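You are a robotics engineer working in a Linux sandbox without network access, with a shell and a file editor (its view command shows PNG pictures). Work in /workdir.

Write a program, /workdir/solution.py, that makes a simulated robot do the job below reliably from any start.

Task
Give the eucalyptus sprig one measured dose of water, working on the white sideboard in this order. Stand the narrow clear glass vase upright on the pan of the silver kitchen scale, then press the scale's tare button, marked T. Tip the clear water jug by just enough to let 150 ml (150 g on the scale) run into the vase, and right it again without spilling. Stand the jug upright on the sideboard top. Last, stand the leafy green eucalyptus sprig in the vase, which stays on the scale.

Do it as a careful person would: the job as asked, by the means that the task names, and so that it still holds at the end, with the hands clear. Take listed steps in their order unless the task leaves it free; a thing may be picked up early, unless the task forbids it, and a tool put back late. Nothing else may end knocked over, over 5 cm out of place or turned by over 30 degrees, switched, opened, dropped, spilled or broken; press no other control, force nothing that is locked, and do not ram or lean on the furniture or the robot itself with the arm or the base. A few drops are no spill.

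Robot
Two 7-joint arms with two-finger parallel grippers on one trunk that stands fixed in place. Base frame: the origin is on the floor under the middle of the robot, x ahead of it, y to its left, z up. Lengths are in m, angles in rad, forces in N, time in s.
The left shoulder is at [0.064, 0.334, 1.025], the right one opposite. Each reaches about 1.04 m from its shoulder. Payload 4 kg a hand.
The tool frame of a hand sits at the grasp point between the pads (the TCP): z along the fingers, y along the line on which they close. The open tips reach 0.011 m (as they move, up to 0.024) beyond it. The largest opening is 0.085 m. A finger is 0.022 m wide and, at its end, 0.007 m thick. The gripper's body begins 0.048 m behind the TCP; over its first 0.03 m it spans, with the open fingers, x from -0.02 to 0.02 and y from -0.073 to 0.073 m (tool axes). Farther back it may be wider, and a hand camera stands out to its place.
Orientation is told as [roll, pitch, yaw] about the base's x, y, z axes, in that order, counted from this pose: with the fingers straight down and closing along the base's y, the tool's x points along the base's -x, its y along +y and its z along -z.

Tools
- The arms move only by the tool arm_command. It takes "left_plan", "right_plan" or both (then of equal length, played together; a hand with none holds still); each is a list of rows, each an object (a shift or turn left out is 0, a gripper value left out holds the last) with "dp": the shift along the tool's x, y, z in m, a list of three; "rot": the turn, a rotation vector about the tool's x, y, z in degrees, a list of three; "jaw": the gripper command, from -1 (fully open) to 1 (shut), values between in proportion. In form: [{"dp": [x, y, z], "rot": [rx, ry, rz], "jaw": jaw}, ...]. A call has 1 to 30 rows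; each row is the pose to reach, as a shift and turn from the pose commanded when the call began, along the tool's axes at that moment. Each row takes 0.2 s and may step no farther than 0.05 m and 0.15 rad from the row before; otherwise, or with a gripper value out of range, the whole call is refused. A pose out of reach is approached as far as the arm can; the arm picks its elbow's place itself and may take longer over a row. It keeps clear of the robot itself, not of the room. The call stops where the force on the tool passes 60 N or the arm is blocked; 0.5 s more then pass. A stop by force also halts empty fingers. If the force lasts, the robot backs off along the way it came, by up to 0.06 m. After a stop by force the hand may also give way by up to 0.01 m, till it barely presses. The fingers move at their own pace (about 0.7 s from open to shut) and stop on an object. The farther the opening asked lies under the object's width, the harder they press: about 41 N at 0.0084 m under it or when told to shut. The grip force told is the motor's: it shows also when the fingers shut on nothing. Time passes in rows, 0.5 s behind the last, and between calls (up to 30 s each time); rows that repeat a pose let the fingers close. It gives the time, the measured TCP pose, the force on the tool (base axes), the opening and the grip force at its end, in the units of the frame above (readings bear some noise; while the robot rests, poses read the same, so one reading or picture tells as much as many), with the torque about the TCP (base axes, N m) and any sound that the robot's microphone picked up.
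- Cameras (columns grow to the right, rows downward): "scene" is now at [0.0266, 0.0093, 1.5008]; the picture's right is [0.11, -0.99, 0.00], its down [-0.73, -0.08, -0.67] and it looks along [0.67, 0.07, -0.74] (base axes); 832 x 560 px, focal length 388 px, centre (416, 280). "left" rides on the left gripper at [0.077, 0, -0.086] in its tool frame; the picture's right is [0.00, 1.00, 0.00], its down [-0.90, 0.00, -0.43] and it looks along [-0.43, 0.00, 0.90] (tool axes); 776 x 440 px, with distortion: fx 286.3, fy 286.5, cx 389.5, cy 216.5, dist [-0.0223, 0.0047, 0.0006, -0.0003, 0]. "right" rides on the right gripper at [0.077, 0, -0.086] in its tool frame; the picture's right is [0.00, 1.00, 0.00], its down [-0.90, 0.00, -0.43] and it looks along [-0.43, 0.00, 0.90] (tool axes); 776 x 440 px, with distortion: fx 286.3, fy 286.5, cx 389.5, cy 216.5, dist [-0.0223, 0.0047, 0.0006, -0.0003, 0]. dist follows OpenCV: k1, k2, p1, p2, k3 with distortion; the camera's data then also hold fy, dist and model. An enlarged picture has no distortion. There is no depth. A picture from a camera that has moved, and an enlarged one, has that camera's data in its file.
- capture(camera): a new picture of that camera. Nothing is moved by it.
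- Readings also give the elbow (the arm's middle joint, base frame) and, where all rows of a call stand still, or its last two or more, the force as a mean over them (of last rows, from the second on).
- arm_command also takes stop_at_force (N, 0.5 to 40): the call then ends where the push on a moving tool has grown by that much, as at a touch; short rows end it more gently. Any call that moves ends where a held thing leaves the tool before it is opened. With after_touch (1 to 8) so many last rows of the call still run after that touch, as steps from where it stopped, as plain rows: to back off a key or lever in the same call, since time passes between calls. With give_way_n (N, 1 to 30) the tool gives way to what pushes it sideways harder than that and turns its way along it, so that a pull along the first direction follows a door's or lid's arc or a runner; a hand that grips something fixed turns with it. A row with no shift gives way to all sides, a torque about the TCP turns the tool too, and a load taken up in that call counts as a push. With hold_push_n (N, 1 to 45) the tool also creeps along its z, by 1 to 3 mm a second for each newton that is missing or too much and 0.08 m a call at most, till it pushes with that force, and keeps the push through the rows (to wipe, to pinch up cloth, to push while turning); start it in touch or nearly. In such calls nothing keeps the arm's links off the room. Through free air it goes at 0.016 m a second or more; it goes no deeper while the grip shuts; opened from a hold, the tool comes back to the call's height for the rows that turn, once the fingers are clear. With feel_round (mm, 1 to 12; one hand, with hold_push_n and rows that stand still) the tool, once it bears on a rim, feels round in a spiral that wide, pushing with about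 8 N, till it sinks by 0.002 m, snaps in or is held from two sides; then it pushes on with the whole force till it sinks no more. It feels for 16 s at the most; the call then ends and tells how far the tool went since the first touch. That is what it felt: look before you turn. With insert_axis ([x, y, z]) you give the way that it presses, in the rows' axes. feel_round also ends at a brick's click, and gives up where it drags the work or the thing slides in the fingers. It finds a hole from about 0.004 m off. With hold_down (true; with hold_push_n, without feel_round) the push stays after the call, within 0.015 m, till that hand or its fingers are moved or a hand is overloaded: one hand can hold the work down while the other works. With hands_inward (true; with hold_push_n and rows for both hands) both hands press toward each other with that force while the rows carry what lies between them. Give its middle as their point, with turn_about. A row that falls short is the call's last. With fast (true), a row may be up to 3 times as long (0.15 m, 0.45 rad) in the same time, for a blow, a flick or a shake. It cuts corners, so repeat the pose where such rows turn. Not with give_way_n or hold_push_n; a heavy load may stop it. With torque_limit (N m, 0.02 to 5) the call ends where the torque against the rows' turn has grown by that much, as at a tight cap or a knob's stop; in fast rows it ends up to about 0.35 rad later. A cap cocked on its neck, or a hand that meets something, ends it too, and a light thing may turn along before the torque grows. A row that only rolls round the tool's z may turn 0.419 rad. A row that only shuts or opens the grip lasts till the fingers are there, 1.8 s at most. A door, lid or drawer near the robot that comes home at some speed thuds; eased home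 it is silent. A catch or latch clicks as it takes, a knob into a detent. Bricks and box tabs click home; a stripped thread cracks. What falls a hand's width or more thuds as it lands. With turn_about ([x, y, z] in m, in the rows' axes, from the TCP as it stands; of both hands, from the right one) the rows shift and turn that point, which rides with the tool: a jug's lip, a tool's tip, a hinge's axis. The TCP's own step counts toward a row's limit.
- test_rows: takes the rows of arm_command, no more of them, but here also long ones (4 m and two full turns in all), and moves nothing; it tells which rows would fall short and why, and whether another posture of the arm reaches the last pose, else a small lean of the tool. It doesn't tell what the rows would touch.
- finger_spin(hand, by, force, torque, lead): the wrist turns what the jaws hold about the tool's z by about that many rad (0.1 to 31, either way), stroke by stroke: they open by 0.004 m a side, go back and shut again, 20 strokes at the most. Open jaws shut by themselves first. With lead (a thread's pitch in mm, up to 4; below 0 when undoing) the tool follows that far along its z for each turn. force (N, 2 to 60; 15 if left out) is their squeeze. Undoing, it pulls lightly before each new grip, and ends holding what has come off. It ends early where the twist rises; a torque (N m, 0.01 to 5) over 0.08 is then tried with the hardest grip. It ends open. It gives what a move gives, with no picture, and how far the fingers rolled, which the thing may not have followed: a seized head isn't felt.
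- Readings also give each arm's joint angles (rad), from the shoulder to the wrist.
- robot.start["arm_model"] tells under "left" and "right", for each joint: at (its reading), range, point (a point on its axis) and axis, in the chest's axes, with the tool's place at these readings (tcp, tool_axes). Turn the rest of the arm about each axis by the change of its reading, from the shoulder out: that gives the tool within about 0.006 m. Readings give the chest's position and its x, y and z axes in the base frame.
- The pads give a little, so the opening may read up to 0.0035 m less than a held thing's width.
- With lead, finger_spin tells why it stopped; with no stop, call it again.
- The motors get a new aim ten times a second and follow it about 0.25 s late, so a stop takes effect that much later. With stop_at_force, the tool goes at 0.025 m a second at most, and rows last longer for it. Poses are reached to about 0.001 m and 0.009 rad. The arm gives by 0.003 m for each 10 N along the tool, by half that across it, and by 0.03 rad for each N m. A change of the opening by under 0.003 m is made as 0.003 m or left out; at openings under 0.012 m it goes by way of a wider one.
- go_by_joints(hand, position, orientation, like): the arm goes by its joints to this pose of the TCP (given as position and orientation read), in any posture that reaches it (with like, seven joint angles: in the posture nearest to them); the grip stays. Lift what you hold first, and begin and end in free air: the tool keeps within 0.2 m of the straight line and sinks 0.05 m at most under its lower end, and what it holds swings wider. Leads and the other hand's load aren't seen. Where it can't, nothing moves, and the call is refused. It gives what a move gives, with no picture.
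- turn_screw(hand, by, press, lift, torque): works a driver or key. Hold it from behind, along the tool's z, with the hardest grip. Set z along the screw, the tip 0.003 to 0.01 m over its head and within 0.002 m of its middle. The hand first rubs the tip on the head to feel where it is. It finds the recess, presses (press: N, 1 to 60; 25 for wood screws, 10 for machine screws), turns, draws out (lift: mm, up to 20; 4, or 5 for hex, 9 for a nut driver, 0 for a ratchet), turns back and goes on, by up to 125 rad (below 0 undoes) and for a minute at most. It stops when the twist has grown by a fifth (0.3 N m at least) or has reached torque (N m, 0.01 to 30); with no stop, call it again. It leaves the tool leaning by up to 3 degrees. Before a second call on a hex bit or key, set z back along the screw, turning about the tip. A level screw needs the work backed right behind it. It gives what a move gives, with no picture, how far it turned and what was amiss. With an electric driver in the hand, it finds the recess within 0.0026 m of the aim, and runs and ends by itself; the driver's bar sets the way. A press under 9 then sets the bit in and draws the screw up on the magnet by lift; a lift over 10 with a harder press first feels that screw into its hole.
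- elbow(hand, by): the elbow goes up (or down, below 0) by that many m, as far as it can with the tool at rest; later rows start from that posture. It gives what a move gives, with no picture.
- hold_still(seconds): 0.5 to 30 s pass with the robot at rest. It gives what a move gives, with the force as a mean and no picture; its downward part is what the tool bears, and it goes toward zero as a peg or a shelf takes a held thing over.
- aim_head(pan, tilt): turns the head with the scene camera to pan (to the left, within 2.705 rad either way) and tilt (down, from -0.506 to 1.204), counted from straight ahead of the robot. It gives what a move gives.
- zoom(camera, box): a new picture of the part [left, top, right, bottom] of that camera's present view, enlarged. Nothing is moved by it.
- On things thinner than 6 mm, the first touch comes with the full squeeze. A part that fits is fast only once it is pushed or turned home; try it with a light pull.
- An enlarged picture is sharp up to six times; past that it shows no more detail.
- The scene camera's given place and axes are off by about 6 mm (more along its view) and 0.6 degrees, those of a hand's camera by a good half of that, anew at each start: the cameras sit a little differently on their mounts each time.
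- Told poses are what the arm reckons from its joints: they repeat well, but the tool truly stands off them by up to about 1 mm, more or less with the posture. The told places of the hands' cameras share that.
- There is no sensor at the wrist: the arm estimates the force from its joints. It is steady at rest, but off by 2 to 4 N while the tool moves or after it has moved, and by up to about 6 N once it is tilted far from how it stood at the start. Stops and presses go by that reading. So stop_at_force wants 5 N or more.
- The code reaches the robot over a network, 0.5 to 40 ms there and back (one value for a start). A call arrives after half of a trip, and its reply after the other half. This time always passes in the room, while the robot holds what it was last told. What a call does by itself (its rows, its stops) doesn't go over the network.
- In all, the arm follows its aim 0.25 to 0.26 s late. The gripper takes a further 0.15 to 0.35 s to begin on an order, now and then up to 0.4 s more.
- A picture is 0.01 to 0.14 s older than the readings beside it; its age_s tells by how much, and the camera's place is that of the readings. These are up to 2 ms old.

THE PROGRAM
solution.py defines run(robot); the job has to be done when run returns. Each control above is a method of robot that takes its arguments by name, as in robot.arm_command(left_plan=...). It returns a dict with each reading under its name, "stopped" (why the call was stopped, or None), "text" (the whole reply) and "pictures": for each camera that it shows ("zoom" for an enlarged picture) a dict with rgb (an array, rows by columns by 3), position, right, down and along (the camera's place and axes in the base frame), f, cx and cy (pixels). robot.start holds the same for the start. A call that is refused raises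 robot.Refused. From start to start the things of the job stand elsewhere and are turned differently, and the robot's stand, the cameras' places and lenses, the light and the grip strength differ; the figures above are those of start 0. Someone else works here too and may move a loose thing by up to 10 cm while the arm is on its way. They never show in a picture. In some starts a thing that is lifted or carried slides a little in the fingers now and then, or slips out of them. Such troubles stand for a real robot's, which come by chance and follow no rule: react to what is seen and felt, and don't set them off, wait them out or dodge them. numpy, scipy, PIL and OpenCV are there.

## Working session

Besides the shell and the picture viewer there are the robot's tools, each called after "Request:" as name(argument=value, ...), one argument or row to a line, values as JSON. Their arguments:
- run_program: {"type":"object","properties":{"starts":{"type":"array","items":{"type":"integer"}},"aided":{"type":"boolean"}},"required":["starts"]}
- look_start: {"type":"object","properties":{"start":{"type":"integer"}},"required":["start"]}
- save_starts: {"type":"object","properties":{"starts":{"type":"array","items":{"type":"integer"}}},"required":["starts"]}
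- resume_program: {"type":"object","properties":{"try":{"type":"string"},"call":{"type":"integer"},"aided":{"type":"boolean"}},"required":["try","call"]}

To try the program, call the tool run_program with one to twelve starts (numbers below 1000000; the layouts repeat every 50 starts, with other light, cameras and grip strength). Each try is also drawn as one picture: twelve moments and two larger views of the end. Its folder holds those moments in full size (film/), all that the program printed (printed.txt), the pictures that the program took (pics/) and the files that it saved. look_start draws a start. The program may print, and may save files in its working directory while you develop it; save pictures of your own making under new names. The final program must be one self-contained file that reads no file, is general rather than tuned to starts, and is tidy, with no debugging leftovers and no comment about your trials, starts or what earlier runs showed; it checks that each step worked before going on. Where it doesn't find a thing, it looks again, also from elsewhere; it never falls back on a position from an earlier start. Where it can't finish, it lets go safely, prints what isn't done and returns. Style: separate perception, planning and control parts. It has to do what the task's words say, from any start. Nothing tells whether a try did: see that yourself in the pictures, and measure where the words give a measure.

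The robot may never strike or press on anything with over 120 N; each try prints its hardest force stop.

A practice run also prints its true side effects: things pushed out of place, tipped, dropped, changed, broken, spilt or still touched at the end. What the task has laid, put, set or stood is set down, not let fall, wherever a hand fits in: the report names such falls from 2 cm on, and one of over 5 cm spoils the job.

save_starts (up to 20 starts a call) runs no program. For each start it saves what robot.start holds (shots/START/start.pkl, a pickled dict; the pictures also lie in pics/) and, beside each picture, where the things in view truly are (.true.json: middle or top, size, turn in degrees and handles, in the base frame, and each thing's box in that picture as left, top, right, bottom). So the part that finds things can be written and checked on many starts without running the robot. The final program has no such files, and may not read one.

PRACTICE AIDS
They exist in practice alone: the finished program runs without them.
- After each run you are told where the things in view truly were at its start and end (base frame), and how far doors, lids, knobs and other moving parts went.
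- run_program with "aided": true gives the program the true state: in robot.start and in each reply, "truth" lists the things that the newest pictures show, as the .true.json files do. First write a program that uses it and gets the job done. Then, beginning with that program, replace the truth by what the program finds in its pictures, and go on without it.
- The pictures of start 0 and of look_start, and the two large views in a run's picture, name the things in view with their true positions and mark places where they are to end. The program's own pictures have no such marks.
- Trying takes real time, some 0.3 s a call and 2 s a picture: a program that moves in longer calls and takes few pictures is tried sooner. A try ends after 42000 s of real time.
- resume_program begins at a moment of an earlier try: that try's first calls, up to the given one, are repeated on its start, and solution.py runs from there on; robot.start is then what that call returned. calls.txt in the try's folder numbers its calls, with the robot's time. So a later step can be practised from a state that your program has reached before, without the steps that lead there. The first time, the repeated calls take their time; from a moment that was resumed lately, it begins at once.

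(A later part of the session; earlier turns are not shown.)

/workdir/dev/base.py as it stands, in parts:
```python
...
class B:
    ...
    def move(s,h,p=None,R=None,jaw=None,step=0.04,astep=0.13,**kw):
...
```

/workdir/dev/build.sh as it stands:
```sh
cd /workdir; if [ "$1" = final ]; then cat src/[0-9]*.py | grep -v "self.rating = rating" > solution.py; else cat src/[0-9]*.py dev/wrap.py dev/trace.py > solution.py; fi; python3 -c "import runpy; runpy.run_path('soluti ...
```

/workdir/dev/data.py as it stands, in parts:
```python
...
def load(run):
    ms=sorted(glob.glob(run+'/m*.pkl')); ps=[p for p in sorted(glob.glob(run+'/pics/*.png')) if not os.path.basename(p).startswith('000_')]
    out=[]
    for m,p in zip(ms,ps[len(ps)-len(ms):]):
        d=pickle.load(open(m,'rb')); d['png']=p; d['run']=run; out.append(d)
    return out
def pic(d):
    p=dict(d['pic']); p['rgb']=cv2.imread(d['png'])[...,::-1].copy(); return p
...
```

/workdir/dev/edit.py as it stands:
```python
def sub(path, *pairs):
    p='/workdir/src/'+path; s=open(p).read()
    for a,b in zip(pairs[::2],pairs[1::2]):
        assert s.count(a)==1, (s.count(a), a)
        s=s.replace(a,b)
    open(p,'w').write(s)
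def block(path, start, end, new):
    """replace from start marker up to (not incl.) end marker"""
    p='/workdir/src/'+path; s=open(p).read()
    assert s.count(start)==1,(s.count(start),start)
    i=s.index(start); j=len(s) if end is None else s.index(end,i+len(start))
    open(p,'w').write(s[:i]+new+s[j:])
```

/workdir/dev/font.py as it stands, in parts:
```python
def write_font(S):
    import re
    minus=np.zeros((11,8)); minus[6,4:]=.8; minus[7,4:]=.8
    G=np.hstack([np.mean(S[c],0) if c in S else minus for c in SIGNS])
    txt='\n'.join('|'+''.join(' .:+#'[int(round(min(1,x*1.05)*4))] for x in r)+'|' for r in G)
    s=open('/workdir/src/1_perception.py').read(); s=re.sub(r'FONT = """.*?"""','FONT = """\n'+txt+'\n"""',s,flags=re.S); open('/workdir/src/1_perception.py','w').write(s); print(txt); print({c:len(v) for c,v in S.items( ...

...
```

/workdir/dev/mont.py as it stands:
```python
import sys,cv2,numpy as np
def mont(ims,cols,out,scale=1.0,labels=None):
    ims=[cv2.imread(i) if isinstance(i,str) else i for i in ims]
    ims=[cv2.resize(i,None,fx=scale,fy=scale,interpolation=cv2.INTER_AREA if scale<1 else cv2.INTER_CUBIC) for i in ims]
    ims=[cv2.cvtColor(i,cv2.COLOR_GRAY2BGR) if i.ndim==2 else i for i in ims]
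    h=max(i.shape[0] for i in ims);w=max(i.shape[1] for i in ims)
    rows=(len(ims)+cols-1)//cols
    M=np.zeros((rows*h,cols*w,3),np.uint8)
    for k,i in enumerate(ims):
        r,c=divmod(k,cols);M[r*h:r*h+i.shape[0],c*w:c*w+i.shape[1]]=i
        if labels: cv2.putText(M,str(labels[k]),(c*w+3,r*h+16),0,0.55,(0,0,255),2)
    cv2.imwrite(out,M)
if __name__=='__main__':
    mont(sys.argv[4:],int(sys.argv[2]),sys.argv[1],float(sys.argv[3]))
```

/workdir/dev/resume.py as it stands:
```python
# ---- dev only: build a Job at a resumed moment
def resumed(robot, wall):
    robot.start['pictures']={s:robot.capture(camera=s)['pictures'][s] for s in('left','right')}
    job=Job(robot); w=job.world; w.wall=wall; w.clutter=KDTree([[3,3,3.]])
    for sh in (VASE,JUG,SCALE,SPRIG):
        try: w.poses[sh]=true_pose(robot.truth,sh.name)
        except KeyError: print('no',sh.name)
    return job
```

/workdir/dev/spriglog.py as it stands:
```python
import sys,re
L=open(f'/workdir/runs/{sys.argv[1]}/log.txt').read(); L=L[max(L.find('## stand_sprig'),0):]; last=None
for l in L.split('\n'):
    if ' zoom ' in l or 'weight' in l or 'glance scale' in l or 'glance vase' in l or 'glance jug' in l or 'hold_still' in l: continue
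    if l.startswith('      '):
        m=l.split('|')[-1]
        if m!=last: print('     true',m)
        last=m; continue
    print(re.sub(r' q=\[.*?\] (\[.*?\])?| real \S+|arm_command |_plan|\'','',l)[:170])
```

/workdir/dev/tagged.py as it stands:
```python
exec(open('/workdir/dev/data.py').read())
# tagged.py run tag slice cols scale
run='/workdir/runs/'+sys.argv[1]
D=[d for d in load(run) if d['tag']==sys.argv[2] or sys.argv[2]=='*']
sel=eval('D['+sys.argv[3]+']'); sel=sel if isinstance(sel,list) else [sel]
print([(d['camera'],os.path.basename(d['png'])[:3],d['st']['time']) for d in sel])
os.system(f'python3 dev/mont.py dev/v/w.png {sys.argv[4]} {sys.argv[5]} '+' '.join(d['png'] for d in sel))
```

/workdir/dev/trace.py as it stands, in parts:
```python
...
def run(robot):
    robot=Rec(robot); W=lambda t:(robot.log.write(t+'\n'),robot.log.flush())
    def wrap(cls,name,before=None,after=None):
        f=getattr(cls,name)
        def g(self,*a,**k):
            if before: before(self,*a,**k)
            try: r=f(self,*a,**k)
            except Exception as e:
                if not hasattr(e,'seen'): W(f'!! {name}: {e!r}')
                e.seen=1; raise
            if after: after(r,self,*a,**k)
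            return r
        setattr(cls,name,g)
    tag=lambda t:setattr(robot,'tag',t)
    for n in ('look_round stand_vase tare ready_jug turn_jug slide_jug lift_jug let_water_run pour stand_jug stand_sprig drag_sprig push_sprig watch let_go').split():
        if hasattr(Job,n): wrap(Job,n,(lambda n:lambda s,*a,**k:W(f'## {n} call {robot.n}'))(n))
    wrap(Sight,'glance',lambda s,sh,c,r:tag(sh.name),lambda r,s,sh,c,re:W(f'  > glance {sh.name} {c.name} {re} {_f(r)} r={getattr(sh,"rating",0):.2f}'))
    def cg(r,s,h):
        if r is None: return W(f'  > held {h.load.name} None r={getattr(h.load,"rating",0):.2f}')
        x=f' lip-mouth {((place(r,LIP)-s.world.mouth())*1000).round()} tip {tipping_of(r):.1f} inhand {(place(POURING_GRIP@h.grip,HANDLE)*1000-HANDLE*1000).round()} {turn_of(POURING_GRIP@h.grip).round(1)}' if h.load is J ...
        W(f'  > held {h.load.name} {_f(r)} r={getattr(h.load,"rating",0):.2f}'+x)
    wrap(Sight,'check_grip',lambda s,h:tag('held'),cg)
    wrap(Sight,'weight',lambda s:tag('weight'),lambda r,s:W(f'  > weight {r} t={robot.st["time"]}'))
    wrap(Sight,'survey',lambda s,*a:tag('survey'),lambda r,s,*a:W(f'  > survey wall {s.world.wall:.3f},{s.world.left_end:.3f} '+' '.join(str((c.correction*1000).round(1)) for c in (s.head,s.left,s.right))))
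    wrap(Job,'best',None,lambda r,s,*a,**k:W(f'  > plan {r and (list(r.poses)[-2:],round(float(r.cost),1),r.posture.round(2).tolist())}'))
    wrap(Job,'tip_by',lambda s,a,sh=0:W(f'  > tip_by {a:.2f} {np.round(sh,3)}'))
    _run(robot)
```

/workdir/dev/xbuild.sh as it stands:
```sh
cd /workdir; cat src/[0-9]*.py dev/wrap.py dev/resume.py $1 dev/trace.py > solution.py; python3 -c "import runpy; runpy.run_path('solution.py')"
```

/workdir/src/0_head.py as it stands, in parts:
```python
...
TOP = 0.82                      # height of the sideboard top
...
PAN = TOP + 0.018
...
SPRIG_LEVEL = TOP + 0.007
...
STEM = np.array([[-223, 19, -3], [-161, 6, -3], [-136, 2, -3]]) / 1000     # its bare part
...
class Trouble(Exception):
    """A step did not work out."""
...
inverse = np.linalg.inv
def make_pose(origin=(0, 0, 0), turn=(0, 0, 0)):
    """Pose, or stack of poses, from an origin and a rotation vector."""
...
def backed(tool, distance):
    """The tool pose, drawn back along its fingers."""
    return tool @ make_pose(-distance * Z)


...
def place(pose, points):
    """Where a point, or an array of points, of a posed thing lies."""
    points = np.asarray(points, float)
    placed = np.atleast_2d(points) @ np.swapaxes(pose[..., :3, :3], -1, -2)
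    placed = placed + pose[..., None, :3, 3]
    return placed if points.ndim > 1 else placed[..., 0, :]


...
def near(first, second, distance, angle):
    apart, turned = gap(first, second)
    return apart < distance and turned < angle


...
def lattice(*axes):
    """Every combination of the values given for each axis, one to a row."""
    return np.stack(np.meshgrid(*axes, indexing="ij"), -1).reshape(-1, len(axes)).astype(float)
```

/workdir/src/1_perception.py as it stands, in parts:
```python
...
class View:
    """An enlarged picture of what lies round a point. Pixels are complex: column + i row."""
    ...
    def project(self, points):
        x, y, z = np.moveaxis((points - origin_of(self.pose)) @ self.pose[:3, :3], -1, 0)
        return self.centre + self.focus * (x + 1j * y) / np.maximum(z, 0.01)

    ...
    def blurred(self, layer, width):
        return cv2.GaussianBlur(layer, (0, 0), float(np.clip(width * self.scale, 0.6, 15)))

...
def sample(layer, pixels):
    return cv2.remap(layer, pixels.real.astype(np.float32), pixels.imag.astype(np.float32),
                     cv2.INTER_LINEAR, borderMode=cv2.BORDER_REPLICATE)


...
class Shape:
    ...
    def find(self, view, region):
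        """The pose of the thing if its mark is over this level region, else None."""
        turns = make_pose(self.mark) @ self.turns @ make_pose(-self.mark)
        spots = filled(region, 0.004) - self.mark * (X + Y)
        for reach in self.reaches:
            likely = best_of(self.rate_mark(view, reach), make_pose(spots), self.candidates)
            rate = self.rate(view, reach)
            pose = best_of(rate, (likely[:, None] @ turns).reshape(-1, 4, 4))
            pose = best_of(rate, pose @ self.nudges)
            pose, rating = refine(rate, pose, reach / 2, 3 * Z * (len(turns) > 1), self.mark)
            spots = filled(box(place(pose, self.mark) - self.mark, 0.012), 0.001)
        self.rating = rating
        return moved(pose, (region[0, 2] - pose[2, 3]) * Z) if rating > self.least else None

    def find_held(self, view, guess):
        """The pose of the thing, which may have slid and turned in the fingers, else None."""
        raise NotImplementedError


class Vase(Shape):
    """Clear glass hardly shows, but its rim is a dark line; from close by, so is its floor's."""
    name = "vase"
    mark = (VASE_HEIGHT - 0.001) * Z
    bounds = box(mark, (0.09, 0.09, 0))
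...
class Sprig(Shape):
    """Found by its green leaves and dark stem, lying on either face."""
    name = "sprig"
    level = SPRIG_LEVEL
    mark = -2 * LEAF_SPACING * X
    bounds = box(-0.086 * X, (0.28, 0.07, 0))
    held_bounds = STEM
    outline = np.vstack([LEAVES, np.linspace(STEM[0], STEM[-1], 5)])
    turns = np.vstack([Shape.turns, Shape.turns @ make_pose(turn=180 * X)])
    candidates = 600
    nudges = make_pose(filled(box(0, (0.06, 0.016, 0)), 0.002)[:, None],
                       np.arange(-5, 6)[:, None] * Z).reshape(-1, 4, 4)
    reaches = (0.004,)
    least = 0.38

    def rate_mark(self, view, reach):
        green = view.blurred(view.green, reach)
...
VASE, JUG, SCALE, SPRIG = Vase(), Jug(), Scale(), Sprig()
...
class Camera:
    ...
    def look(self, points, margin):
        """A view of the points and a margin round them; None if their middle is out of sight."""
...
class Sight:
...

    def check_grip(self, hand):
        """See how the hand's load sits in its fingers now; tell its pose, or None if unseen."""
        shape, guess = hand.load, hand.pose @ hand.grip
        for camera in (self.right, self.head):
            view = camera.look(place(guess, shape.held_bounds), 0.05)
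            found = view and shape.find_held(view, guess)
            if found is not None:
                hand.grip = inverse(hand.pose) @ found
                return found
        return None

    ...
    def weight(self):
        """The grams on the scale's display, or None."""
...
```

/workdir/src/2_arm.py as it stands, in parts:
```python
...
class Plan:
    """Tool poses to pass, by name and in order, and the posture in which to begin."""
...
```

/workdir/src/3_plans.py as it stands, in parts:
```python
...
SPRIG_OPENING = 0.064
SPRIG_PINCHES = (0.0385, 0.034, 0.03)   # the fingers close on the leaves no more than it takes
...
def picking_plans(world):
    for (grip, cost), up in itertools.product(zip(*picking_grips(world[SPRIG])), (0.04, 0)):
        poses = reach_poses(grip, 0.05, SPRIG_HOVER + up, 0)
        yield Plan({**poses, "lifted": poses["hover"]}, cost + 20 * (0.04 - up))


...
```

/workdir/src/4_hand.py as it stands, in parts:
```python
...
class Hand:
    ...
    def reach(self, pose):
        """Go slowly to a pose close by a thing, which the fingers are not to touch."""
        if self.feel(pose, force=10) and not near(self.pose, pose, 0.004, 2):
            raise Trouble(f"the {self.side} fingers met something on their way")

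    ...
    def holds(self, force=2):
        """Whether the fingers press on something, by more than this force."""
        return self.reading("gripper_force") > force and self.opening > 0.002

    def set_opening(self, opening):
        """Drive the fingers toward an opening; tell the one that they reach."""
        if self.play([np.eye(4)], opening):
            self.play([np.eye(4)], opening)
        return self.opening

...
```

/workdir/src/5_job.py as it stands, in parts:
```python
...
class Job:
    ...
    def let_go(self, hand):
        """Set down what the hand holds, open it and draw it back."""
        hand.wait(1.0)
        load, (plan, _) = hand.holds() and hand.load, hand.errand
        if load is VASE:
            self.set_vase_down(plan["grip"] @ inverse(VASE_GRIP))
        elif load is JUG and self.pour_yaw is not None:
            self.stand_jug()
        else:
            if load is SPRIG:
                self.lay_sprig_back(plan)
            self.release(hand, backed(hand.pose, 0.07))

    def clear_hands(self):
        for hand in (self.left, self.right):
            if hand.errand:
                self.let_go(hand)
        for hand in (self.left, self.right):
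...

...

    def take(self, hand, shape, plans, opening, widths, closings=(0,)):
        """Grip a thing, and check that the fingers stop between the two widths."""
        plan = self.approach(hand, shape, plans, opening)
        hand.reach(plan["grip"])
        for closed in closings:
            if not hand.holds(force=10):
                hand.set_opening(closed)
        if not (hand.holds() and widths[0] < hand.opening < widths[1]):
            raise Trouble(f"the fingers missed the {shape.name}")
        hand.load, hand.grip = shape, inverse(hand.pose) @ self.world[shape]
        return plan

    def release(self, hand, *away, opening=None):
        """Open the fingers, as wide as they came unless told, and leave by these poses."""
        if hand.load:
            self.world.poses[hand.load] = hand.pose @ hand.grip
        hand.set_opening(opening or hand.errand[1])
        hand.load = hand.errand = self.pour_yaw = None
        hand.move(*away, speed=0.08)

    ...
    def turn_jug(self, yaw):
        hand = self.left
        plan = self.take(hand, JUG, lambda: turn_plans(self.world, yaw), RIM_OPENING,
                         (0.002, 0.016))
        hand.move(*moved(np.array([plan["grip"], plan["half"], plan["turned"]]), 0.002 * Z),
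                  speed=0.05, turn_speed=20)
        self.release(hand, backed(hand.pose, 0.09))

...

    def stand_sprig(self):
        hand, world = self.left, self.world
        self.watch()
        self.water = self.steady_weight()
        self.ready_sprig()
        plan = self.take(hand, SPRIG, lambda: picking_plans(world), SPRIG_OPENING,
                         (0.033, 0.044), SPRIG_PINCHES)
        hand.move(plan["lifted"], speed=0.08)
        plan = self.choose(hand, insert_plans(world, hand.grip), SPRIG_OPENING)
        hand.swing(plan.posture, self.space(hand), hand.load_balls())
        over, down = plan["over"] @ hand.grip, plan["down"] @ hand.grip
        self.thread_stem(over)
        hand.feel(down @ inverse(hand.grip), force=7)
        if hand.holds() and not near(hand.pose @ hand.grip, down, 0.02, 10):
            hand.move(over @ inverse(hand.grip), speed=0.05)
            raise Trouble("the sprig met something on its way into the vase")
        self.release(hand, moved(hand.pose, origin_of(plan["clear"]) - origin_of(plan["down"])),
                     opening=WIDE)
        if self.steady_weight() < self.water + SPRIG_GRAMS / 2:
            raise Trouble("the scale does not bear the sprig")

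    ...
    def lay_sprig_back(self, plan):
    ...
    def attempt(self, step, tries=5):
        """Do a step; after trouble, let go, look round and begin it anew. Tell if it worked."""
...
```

View /workdir/runs/044_start129/film.png

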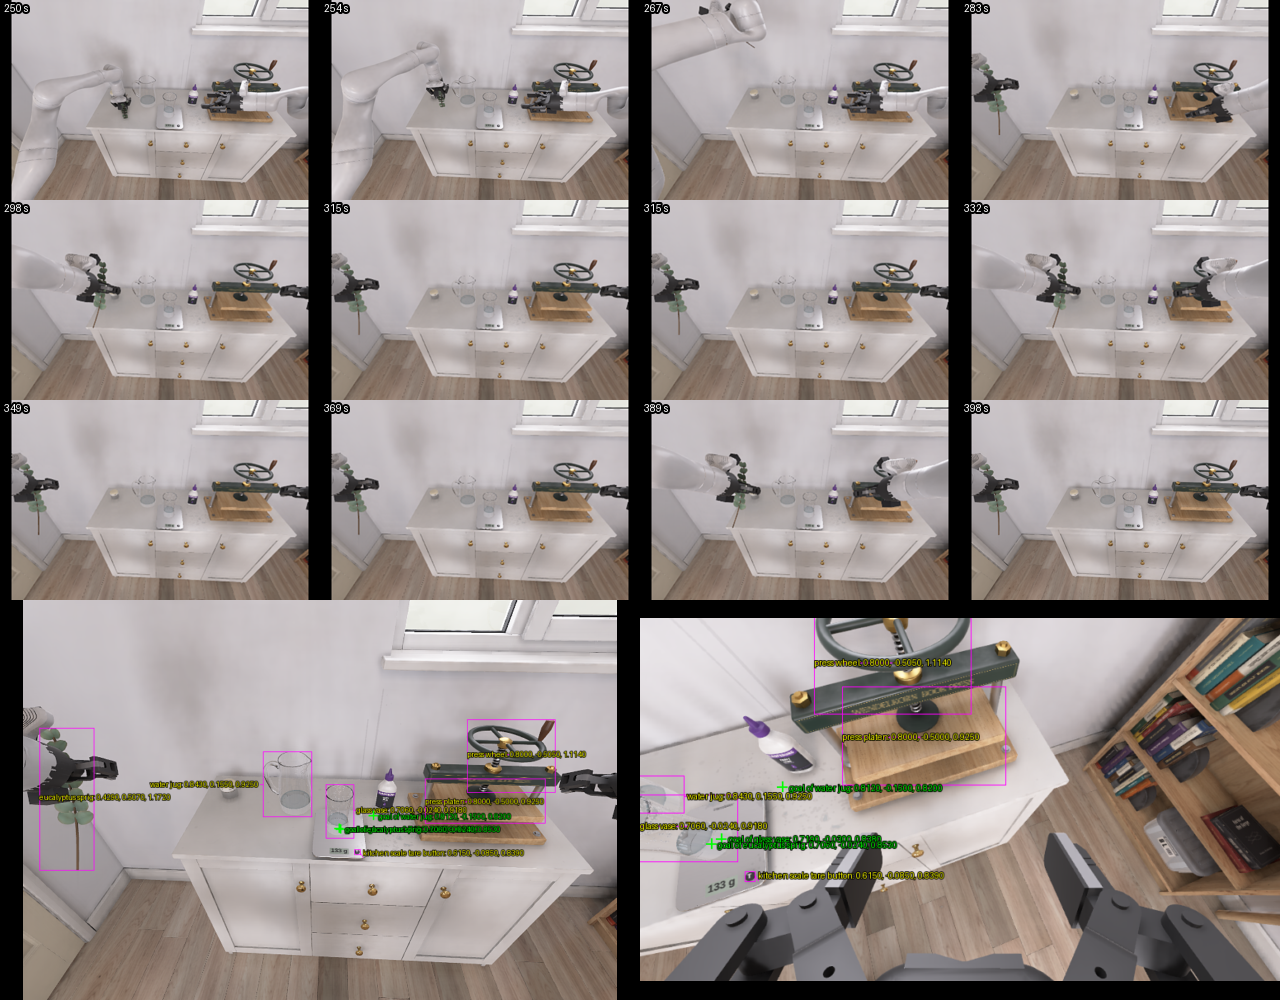

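```bash
cd /workdir && python3 - <<'E'
exec(open('dev/edit.py').read())
sub('1_perception.py',
'''        self.rating = rating
        return pose if rating > 0.55 else None


VASE, JUG''','''        self.rating = rating
        return pose if rating > 0.55 else None

    def ends_at(self, view, pose):
        """Whether the view shows green just short of the tip, and none beyond it."""
        green = sample(view.blurred(view.green, 0.002), view.project(place(pose, self.round_tip)))
        short, beyond = green.reshape(2, -1).max(1)
        self.rating = rating = short - beyond
        return rating > 0.05


VASE, JUG''',
'''    held_bounds = STEM
''','''    held_bounds = STEM
    round_tip = lattice((0.02, 0.075), np.linspace(-0.016, 0.016, 9), [0])
''',
'''    def check_grip(self, hand):
''','''    def sprig_in_place(self, camera):
        """Whether the sprig's tip lies where it was, as far as this camera can tell."""
        view = camera.look(place(self.world[SPRIG], SPRIG.round_tip), 0.02)
        return view is None or SPRIG.ends_at(view, self.world[SPRIG])

    def check_grip(self, hand):
''')
sub('1_perception.py',"""        self.rating = rating = short - beyond
        return rating > 0.05
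""","""        rating = short - beyond
        self.rating = rating
        return rating > 0.05
""")
sub('5_job.py',
'''                         (0.033, 0.044), SPRIG_PINCHES)
        hand.move(plan["lifted"], speed=0.08)
''','''                         (0.033, 0.044), SPRIG_PINCHES)
        if not self.sight.sprig_in_place(hand.camera):
            raise Trouble("the fingers have the wrong leaves")
        hand.move(plan["lifted"], speed=0.08)
''',
'''            if load is SPRIG:
                self.lay_sprig_back(plan)
''','''            if hand.load is SPRIG and (hand.pose @ hand.grip)[2, 3] > SPRIG_LEVEL + 0.01:
                self.lay_sprig_back(plan)
''',
'''        hand = self.left
        if not near(hand.pose, plan["grip"], 0.15, 5):
''','''        hand = self.left
        if not hand.holds():            # it may still hang loosely in the fingers
            hand.set_opening(hand.opening - 0.006)
        if not near(hand.pose, plan["grip"], 0.15, 5):
''')
s=open('dev/trace.py').read()
if 'sprig_in_place' not in s:
    s=s.replace("    wrap(Sight,'weight'","    wrap(Sight,'sprig_in_place',lambda s,c:tag('tip'),lambda r,s,c:W(f'  > tip {r} r={SPRIG.rating:.3f}'))\n    wrap(Sight,'weight'")
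    open('dev/trace.py','w').write(s)
E
cat > /tmp/x.py <<'E'
def run(robot):
    job=resumed(robot,1.034); h=job.left; w=job.world; w.left_end=.5
    w.poses[SPRIG]=make_pose((.757,.296,SPRIG_LEVEL),-168*Z); w.poses[JUG]=make_pose((.833,.132,TOP),77*Z); w.poses[VASE]=make_pose((.707,-.024,PAN))
    w.poses[SCALE]=make_pose((.719,-.03,PAN))
    grip=h.pose
    plan=Plan({'grip':grip,'lifted':backed(grip,.13)},posture=h.posture)
    h.errand=plan,SPRIG_OPENING; h.load,h.grip=SPRIG,inverse(grip)@w[SPRIG]
    def take(*a,**k):
        del job.take; return plan
    def skip(name):
        def f(): delattr(job,name)
        setattr(job,name,f)
    job.take=take; skip('ready_sprig')
    print(job.attempt(job.stand_sprig), job.sight.weight()); job.clear_hands()
E
sh dev/xbuild.sh /tmp/x.py; python3 -c "
import numpy as np,cv2
print(cv2.remap(np.zeros((9,9),np.float32),np.zeros(18,np.float32),np.zeros(18,np.float32),cv2.INTER_LINEAR).shape)"
```

```text
(18, 1)
```

Request:
resume_program(
  try="038_start129",
  call=307,
  aided=true,
)

```text
start 129: the program ran to its end; ended at 388 s after 204 calls; force stops 0; side effects: sprig is still touched; picture: runs/045_start129/film.png
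truly, at the start (base frame, m): glass vase middle [0.652, -0.189, 0.9], turned 172.0 degrees; kitchen scale pan top [0.719, -0.03, 0.838], turned -90.0 degrees; kitchen scale tare button middle [0.615, -0.085, 0.839], slid to -0.0 (shut 0.0, open 0.002); water jug middle [0.813, 0.162, 0.925], turned 157.0 degrees; sideboard top top [0.812, -0.15, 0.82], turned -90.0 degrees; eucalyptus sprig middle [0.849, 0.309, 0.828], turned -180.0 degrees
truly, at the end (base frame, m): glass vase middle [0.706, -0.024, 0.918], turned 172.0 degrees; kitchen scale pan top [0.719, -0.03, 0.838], turned -90.0 degrees; kitchen scale tare button middle [0.615, -0.085, 0.839], slid to -0.0 (shut 0.0, open 0.002); water jug middle [0.843, 0.155, 0.925], turned 81.0 degrees; sideboard top top [0.812, -0.15, 0.82], turned -90.0 degrees; eucalyptus sprig middle [0.429, 0.504, 1.174], turned -1.0 degrees; press wheel middle [0.8, -0.505, 1.114], turned to 0.0 degrees (shut 0.0, open 2400.0); press platen middle [0.8, -0.5, 0.925], slid to 0.0 (shut 0.0, open 0.06)
truly, parts that move: kitchen scale tare button slides from 0 (shut) to 2 (open) mm: -0 at the start, -0 to -0 on the way, -0 at the end; dial turns from 0 (shut) to 355 (open) degrees: 0 at the start, 0 to 0 on the way, 0 at the end; press wheel turns from 0 (shut) to 2400 (open) degrees: 0 at the start, 0 to 0 on the way, 0 at the end; press platen slides from 0 (shut) to 60 (open) mm: 0 at the start, 0 to 0 on the way, 0 at the end; left sideboard door turns from 0 (shut) to 108 (open) degrees: 0 at the start, 0 to 0 on the way, 0 at the end
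no scale
Trouble: the fingers have the wrong leaves
Trouble: the sprig is nowhere to be seen
Trouble: the sprig is nowhere to be seen
Trouble: the sprig is nowhere to be seen
Trouble: the sprig is nowhere to be seen
False 133
```

```bash
cd /workdir && python3 dev/spriglog.py 045_start129 | grep -v glance | cut -c1-200 | head -22; grep "> tip" runs/045_start129/log.txt; python3 dev/tagged.py 045_start129 tip '0:1' 1 1
```

```text
## stand_sprig call 4
## watch call 4
5 t=251.8 {right: 1} p=[0.5438, -0.1879, 1.1081] w=0.0853 g=0.2 F=[-0.6, -1.3, -1.4]  
     true  sprig [0.803, 0.293, 0.828] y-178.0 t6
  > plan ([watch], 0.0, [-0.42, 0.3, -0.14, 1.98, -1.37, 1.13, 2.19])
  > tip False r=0.026
!! stand_sprig: Trouble(the fingers have the wrong leaves)
## look_round call 12
## let_go call 12
14 t=258.0 {left: 1} p=[0.7599, 0.2973, 0.8476] w=0.0644 g=0.0 F=[1.0, -0.2, 1.0]  
     true  sprig [0.805, 0.279, 0.833] y-178.0 t6
15 t=259.9 {left: 7} p=[0.748, 0.295, 0.9151] w=0.0644 g=0.1 F=[0.5, 1.2, 2.6]  
     true  sprig [0.793, 0.277, 0.901] y-178.0 t6
16 t=263.8 go_by_joints {hand: left} p=[0.8148, 0.3576, 1.3535] w=0.0644 g=0.0 F=[-1.4, -1.1, 2.1]  
     true  sprig [0.839, 0.323, 1.325] y108.0 t93
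17 t=267.8 go_by_joints {hand: left} p=[0.4555, 0.473, 1.211] w=0.0644 g=0.1 F=[-0.1, -0.9, 1.1]  
     true  sprig [0.437, 0.496, 1.169] y1.0 t58
     true  sprig [0.438, 0.496, 1.169] y1.0 t58
19 t=270.1 {left: 1} p=[0.4555, 0.473, 1.211] w=0.0853 g=0.0 F=[-0.1, -0.9, 1.1]  
     true  sprig [0.429, 0.504, 1.174] y1.0 t58
20 t=273.9 go_by_joints {hand: right} p=[0.488, -0.3045, 1.087] w=0.0853 g=0.2 F=[1.8, 0.5, -0.8]  
21 t=277.8 go_by_joints {hand: right} p=[0.4551, -0.4731, 1.2116] w=0.0853 g=0.0 F=[2.3, 2.0, -0.2]  
  > tip False r=0.026
[('left', '353', 254.7)]
```

View /workdir/dev/v/w.png

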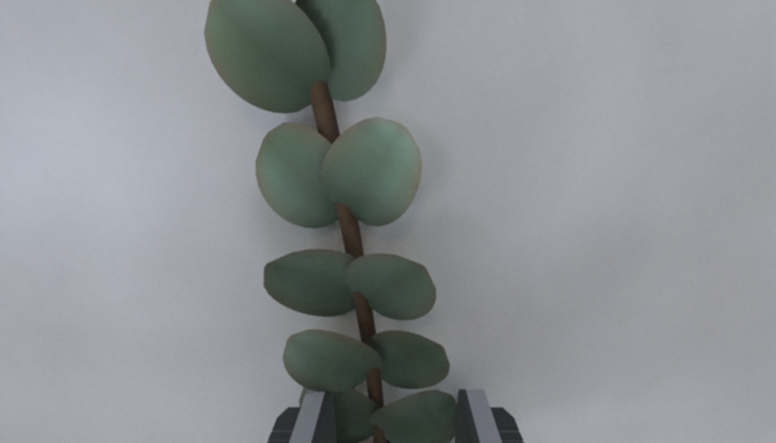

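```bash
cd /workdir && python3 - <<'E'
exec(open('dev/edit.py').read())
block('5_job.py','    def take(self','    def release(self','''    def close_on(self, hand, shape, widths, closings=(0,)):
        """Close the fingers on a thing, and check that they stop between the two widths."""
        for closed in closings:
            if not hand.holds(force=10):
                hand.set_opening(closed)
        if not (hand.holds() and widths[0] < hand.opening < widths[1]):
            raise Trouble(f"the fingers missed the {shape.name}")
        hand.load, hand.grip = shape, inverse(hand.pose) @ self.world[shape]

    def take(self, hand, shape, plans, opening, widths, closings=(0,)):
        """Go up to a thing and grip it; tell the plan."""
        plan = self.approach(hand, shape, plans, opening)
        hand.reach(plan["grip"])
        self.close_on(hand, shape, widths, closings)
        return plan

''')
sub('5_job.py',
'''        plan = self.take(hand, SPRIG, lambda: picking_plans(world), SPRIG_OPENING,
                         (0.033, 0.044), SPRIG_PINCHES)
        if not self.sight.sprig_in_place(hand.camera):
            raise Trouble("the fingers have the wrong leaves")
        hand.move(plan["lifted"], speed=0.08)
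''','''        self.lift_sprig()
''',
'''    def stand_sprig(self):
''','''    def lift_sprig(self):
        hand = self.left
        plan = self.approach(hand, SPRIG, lambda: picking_plans(self.world), SPRIG_OPENING)
        hand.reach(plan["grip"])
        if not self.sight.sprig_in_place(hand.camera):
            raise Trouble("the wrong leaves lie between the fingers")
        self.close_on(hand, SPRIG, (0.033, 0.044), SPRIG_PINCHES)
        hand.move(plan["lifted"], speed=0.08)

    def stand_sprig(self):
''')
E
cat > /tmp/x.py <<'E'
def run(robot):
    job=resumed(robot,1.034); h=job.left; w=job.world; w.left_end=.5
    w.poses[SPRIG]=make_pose((.757,.296,SPRIG_LEVEL),-168*Z); w.poses[JUG]=make_pose((.833,.132,TOP),77*Z); w.poses[VASE]=make_pose((.707,-.024,PAN))
    w.poses[SCALE]=make_pose((.719,-.03,PAN))
    grip=h.pose
    plan=Plan({'grip':grip,'lifted':backed(grip,.13)},posture=h.posture)
    h.errand=plan,SPRIG_OPENING
    def approach(*a,**k):
        del job.approach; return plan
    def skip(name):
        def f(): delattr(job,name)
        setattr(job,name,f)
    job.approach=approach; skip('ready_sprig')
    print(job.attempt(job.stand_sprig), job.sight.weight()); job.clear_hands()
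E
sh dev/xbuild.sh /tmp/x.py
```

```text
(no output)
```

Request:
resume_program(
  try="038_start129",
  call=305,
  aided=true,
)

```text
start 129: the program ran to its end; ended at 393 s after 179 calls; force stops 0; side effects: sprig is still touched; picture: runs/046_start129/film.png
truly, at the start (base frame, m): glass vase middle [0.652, -0.189, 0.9], turned 172.0 degrees; kitchen scale pan top [0.719, -0.03, 0.838], turned -90.0 degrees; kitchen scale tare button middle [0.615, -0.085, 0.839], slid to -0.0 (shut 0.0, open 0.002); water jug middle [0.813, 0.162, 0.925], turned 157.0 degrees; sideboard top top [0.812, -0.15, 0.82], turned -90.0 degrees; eucalyptus sprig middle [0.849, 0.309, 0.828], turned -180.0 degrees
truly, at the end (base frame, m): glass vase middle [0.706, -0.024, 0.918], turned 172.0 degrees; kitchen scale pan top [0.719, -0.03, 0.838], turned -90.0 degrees; kitchen scale tare button middle [0.615, -0.085, 0.839], slid to -0.0 (shut 0.0, open 0.002); water jug middle [0.843, 0.155, 0.925], turned 81.0 degrees; sideboard top top [0.812, -0.15, 0.82], turned -90.0 degrees; eucalyptus sprig middle [0.428, 0.508, 1.173], turned -9.0 degrees; press wheel middle [0.8, -0.505, 1.114], turned to 0.0 degrees (shut 0.0, open 2400.0); press platen middle [0.8, -0.5, 0.925], slid to 0.0 (shut 0.0, open 0.06)
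truly, parts that move: kitchen scale tare button slides from 0 (shut) to 2 (open) mm: -0 at the start, -0 to -0 on the way, -0 at the end; dial turns from 0 (shut) to 355 (open) degrees: 0 at the start, 0 to 0 on the way, 0 at the end; press wheel turns from 0 (shut) to 2400 (open) degrees: 0 at the start, 0 to 0 on the way, 0 at the end; press platen slides from 0 (shut) to 60 (open) mm: 0 at the start, 0 to 0 on the way, 0 at the end; left sideboard door turns from 0 (shut) to 108 (open) degrees: 0 at the start, 0 to 0 on the way, 0 at the end
no scale
Trouble: the fingers hold the sprig too far down
Trouble: the left arm was stopped: stopped (left hand): the held thing left the tool; the commanded pose is now the measured one
Trouble: the sprig is nowhere to be seen
Trouble: the sprig is nowhere to be seen
Trouble: the sprig is nowhere to be seen
False 133
```

```bash
cd /workdir && python3 dev/spriglog.py 046_start129 | grep -v glance | cut -c1-200 | head -42; python3 dev/tagged.py 046_start129 tip '0:1' 1 1
```

```text
## stand_sprig call 4
## watch call 4
5 t=249.4 {right: 1} p=[0.544, -0.1878, 1.1079] w=0.0853 g=0.0 F=[-0.6, -1.2, -1.4]  
     true  sprig [0.801, 0.294, 0.828] y-180.0 t0
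  > plan ([watch], 0.0, [-0.42, 0.3, -0.14, 1.98, -1.37, 1.13, 2.19])
12 t=253.4 {left: 3, stop_at_force: 10} p=[0.7599, 0.297, 0.8453] w=0.0641 g=0.1 F=[0.0, 0.5, 2.2]  
  > tip True r=0.097
14 t=254.6 {left: 1} p=[0.7596, 0.2966, 0.8468] w=0.0391 g=0.2 F=[0.7, -0.1, 3.4]  
     true  sprig [0.802, 0.294, 0.828] y-178.0 t5
15 t=255.7 {left: 1} p=[0.7594, 0.2976, 0.8477] w=0.0365 g=16.2 F=[-2.7, 2.2, 6.0]  
     true  sprig [0.802, 0.294, 0.828] y-178.0 t7
16 t=258.2 {left: 10} p=[0.7382, 0.2921, 0.9707] w=0.036 g=17.2 F=[-0.4, -2.0, 1.1]  
     true  sprig [0.781, 0.288, 0.951] y-178.0 t7
  > plan ([down, clear], 1.1, [-0.12, 0.53, -1.13, 1.63, -1.04, -0.73, 1.27])
17 t=262.0 go_by_joints {hand: left} p=[0.553, 0.4863, 1.4065] w=0.036 g=17.0 F=[4.2, -1.3, 3.2]  
     true  sprig [0.596, 0.492, 1.387] y167.0 t77
18 t=267.4 go_by_joints {hand: left} p=[0.6865, -0.0152, 1.2534] w=0.0357 g=17.4 F=[-0.8, -5.3, 0.6]  
     true  sprig [0.708, -0.013, 1.211] y-120.0 t90
     true  sprig [0.708, -0.013, 1.212] y-120.0 t90
  > held sprig [708, -18, 1290] y64 t89.5 r=0.68 end-mouth [-0.  3. 68.] inhand [39. -1. 15.] [-180.  -20.   55.]
21 t=270.2 {left: 6} p=[0.6842, -0.0174, 1.221] w=0.0357 g=17.1 F=[0.2, -3.9, 0.8]  
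     true  sprig [0.706, -0.015, 1.179] y-124.0 t91
  > held sprig [706, -20, 1267] y72 t90.2 r=0.72 end-mouth [ 0.  1. 45.] inhand [49. -1. 13.] [-170.  -20.   54.]
!! stand_sprig: Trouble(the fingers hold the sprig too far down)
## look_round call 22
## let_go call 22
24 t=272.9 {left: 3} p=[0.6842, -0.0174, 1.2211] w=0.0357 g=17.1 F=[0.3, -3.8, 0.8]  
25 t=277.3 go_by_joints {hand: left} p=[0.6346, 0.3076, 1.5471] w=0.0336 g=35.1 F=[2.2, -4.9, 2.5]  
     true  sprig [0.68, 0.292, 1.536] y138.0 t109
26 t=278.0 go_by_joints {hand: left} p=[0.6343, 0.3068, 1.5475] w=0.0345 g=1.8 F=[2.8, -1.5, 1.9]  stopped (left hand): the held thing left the tool; the commanded pose i
!! let_go: Trouble(the left arm was stopped: stopped (left hand): the held thing left the tool; the commanded pose is now the measured one)
## look_round call 26
## let_go call 26
     true  sprig [0.68, 0.292, 1.535] y138.0 t109
28 t=280.6 {left: 1} p=[0.6347, 0.3076, 1.5467] w=0.0336 g=34.2 F=[2.4, -2.0, 2.8]  
29 t=281.8 {left: 3} p=[0.6347, 0.3075, 1.5467] w=0.0336 g=34.8 F=[2.5, -2.1, 2.8]  
30 t=287.1 go_by_joints {hand: left} p=[0.7609, 0.2985, 0.8489] w=0.0331 g=33.2 F=[2.6, 0.6, 5.0]  
     true  sprig [0.805, 0.291, 0.829] y178.0 t9
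32 t=289.6 {left: 5} p=[0.7589, 0.2965, 0.8818] w=0.0331 g=33.7 F=[0.6, -1.0, 0.3]  
     true  sprig [0.802, 0.289, 0.861] y178.0 t9
33 t=292.1 {left: 10, stop_at_force: 8.0} p=[0.7604, 0.2969, 0.8489] w=0.0331 g=33.5 F=[-2.2, -0.2, 6.7]  
     true  sprig [0.804, 0.289, 0.829] y178.0 t9
[('left', '352', 253.4)]
```

View /workdir/dev/v/w.png

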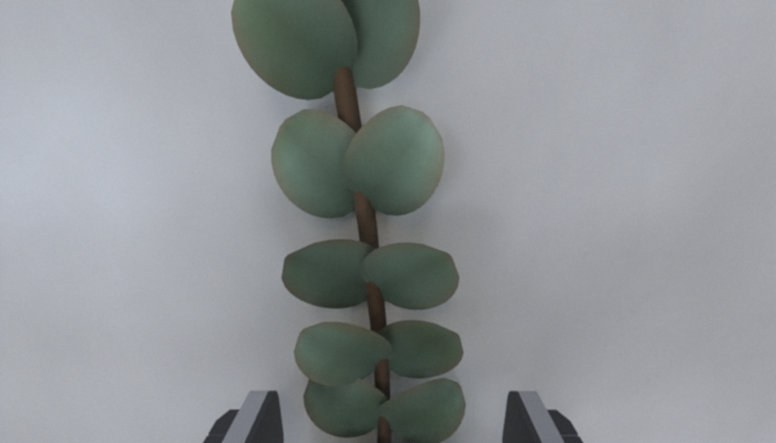

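```bash
cd /workdir && python3 - <<'E'
exec(open('dev/edit.py').read())
block('1_perception.py','    def ends_at(self','\n\nVASE, JUG','''    def ends_at(self, view, pose):
        """Whether the view shows green just short of the tip, and bare top beyond it."""
        green = view.blurred(view.green, 0.002) - np.median(view.green)
        short, beyond = sample(green, view.project(place(pose, self.round_tip))).max(1)
        rating = short - 2 * beyond
        self.rating = rating
        return rating > 0.04
''')
sub('1_perception.py','''    round_tip = lattice((0.02, 0.075), np.linspace(-0.016, 0.016, 9), [0])
''','''    round_tip = lattice((0.02, 0.03, 0.07, 0.08), np.linspace(-0.016, 0.016, 9), [0])
''','''        short, beyond = sample(green, view.project(place(pose, self.round_tip))).max(1)
''','''        spots = view.project(place(pose, self.round_tip)).reshape(2, -1)
        short, beyond = sample(green, spots).max(1)
''')
E
python3 - <<'E'
exec(open('/workdir/dev/data.py').read())
for run in ('045','046'):
    d=[d for d in load(f'/workdir/runs/{run}_start129') if d['tag']=='tip'][0]
    P=make_pose((.757,.296,SPRIG_LEVEL),-168*Z); v=View(pic(d),place(P,.05*X))
    out=[]
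    for dx in np.arange(-.02,.09,.01):
        SPRIG.ends_at(v,P@make_pose(dx*X)); out.append(f'{dx:.2f}:{SPRIG.rating:.2f}')
    print(*out)
E
```

```text
-0.02:-0.15 -0.01:-0.15 0.00:-0.19 0.01:-0.19 0.02:-0.14 0.03:-0.14 0.04:-0.15 0.05:-0.13 0.06:-0.13 0.07:-0.15 0.08:-0.14
-0.02:-0.14 -0.01:-0.14 0.00:-0.17 0.01:-0.18 0.02:-0.16 0.03:-0.17 0.04:-0.17 0.05:-0.15 0.06:-0.16 0.07:-0.16 0.08:-0.16
```

```bash
cd /workdir && sh dev/xbuild.sh /tmp/x.py
```

```text
(no output)
```

Request:
resume_program(
  try="038_start129",
  call=305,
  aided=true,
)

```text
start 129: the program ran to its end; ended at 364 s after 90 calls; force stops 0; side effects: none; picture: runs/047_start129/film.png
truly, at the start (base frame, m): glass vase middle [0.652, -0.189, 0.9], turned 172.0 degrees; kitchen scale pan top [0.719, -0.03, 0.838], turned -90.0 degrees; kitchen scale tare button middle [0.615, -0.085, 0.839], slid to -0.0 (shut 0.0, open 0.002); water jug middle [0.813, 0.162, 0.925], turned 157.0 degrees; sideboard top top [0.812, -0.15, 0.82], turned -90.0 degrees; eucalyptus sprig middle [0.849, 0.309, 0.828], turned -180.0 degrees
truly, at the end (base frame, m): glass vase middle [0.706, -0.024, 0.918], turned 172.0 degrees; kitchen scale pan top [0.719, -0.03, 0.838], turned -90.0 degrees; kitchen scale tare button middle [0.615, -0.085, 0.839], slid to -0.0 (shut 0.0, open 0.002); water jug middle [0.843, 0.155, 0.925], turned 81.0 degrees; sideboard top top [0.812, -0.15, 0.82], turned -90.0 degrees; eucalyptus sprig middle [0.688, -0.013, 0.984], turned -147.0 degrees; press wheel middle [0.8, -0.505, 1.114], turned to 0.0 degrees (shut 0.0, open 2400.0); press platen middle [0.8, -0.5, 0.925], slid to 0.0 (shut 0.0, open 0.06)
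truly, parts that move: kitchen scale tare button slides from 0 (shut) to 2 (open) mm: -0 at the start, -0 to -0 on the way, -0 at the end; dial turns from 0 (shut) to 355 (open) degrees: 0 at the start, 0 to 0 on the way, 0 at the end; press wheel turns from 0 (shut) to 2400 (open) degrees: 0 at the start, 0 to 0 on the way, 0 at the end; left sideboard door turns from 0 (shut) to 108 (open) degrees: 0 at the start, 0 to 0 on the way, 0 at the end; press platen slides from 0 (shut) to 60 (open) mm: 0 at the start, 0 to 0 on the way, 0 at the end
no scale
Trouble: the wrong leaves lie between the fingers
True 141
```

```bash
cd /workdir && grep "> tip" runs/047_start129/log.txt; sh dev/build.sh
```

```text
  > tip False r=-0.174
  > tip True r=0.157
1990 solution.py
```

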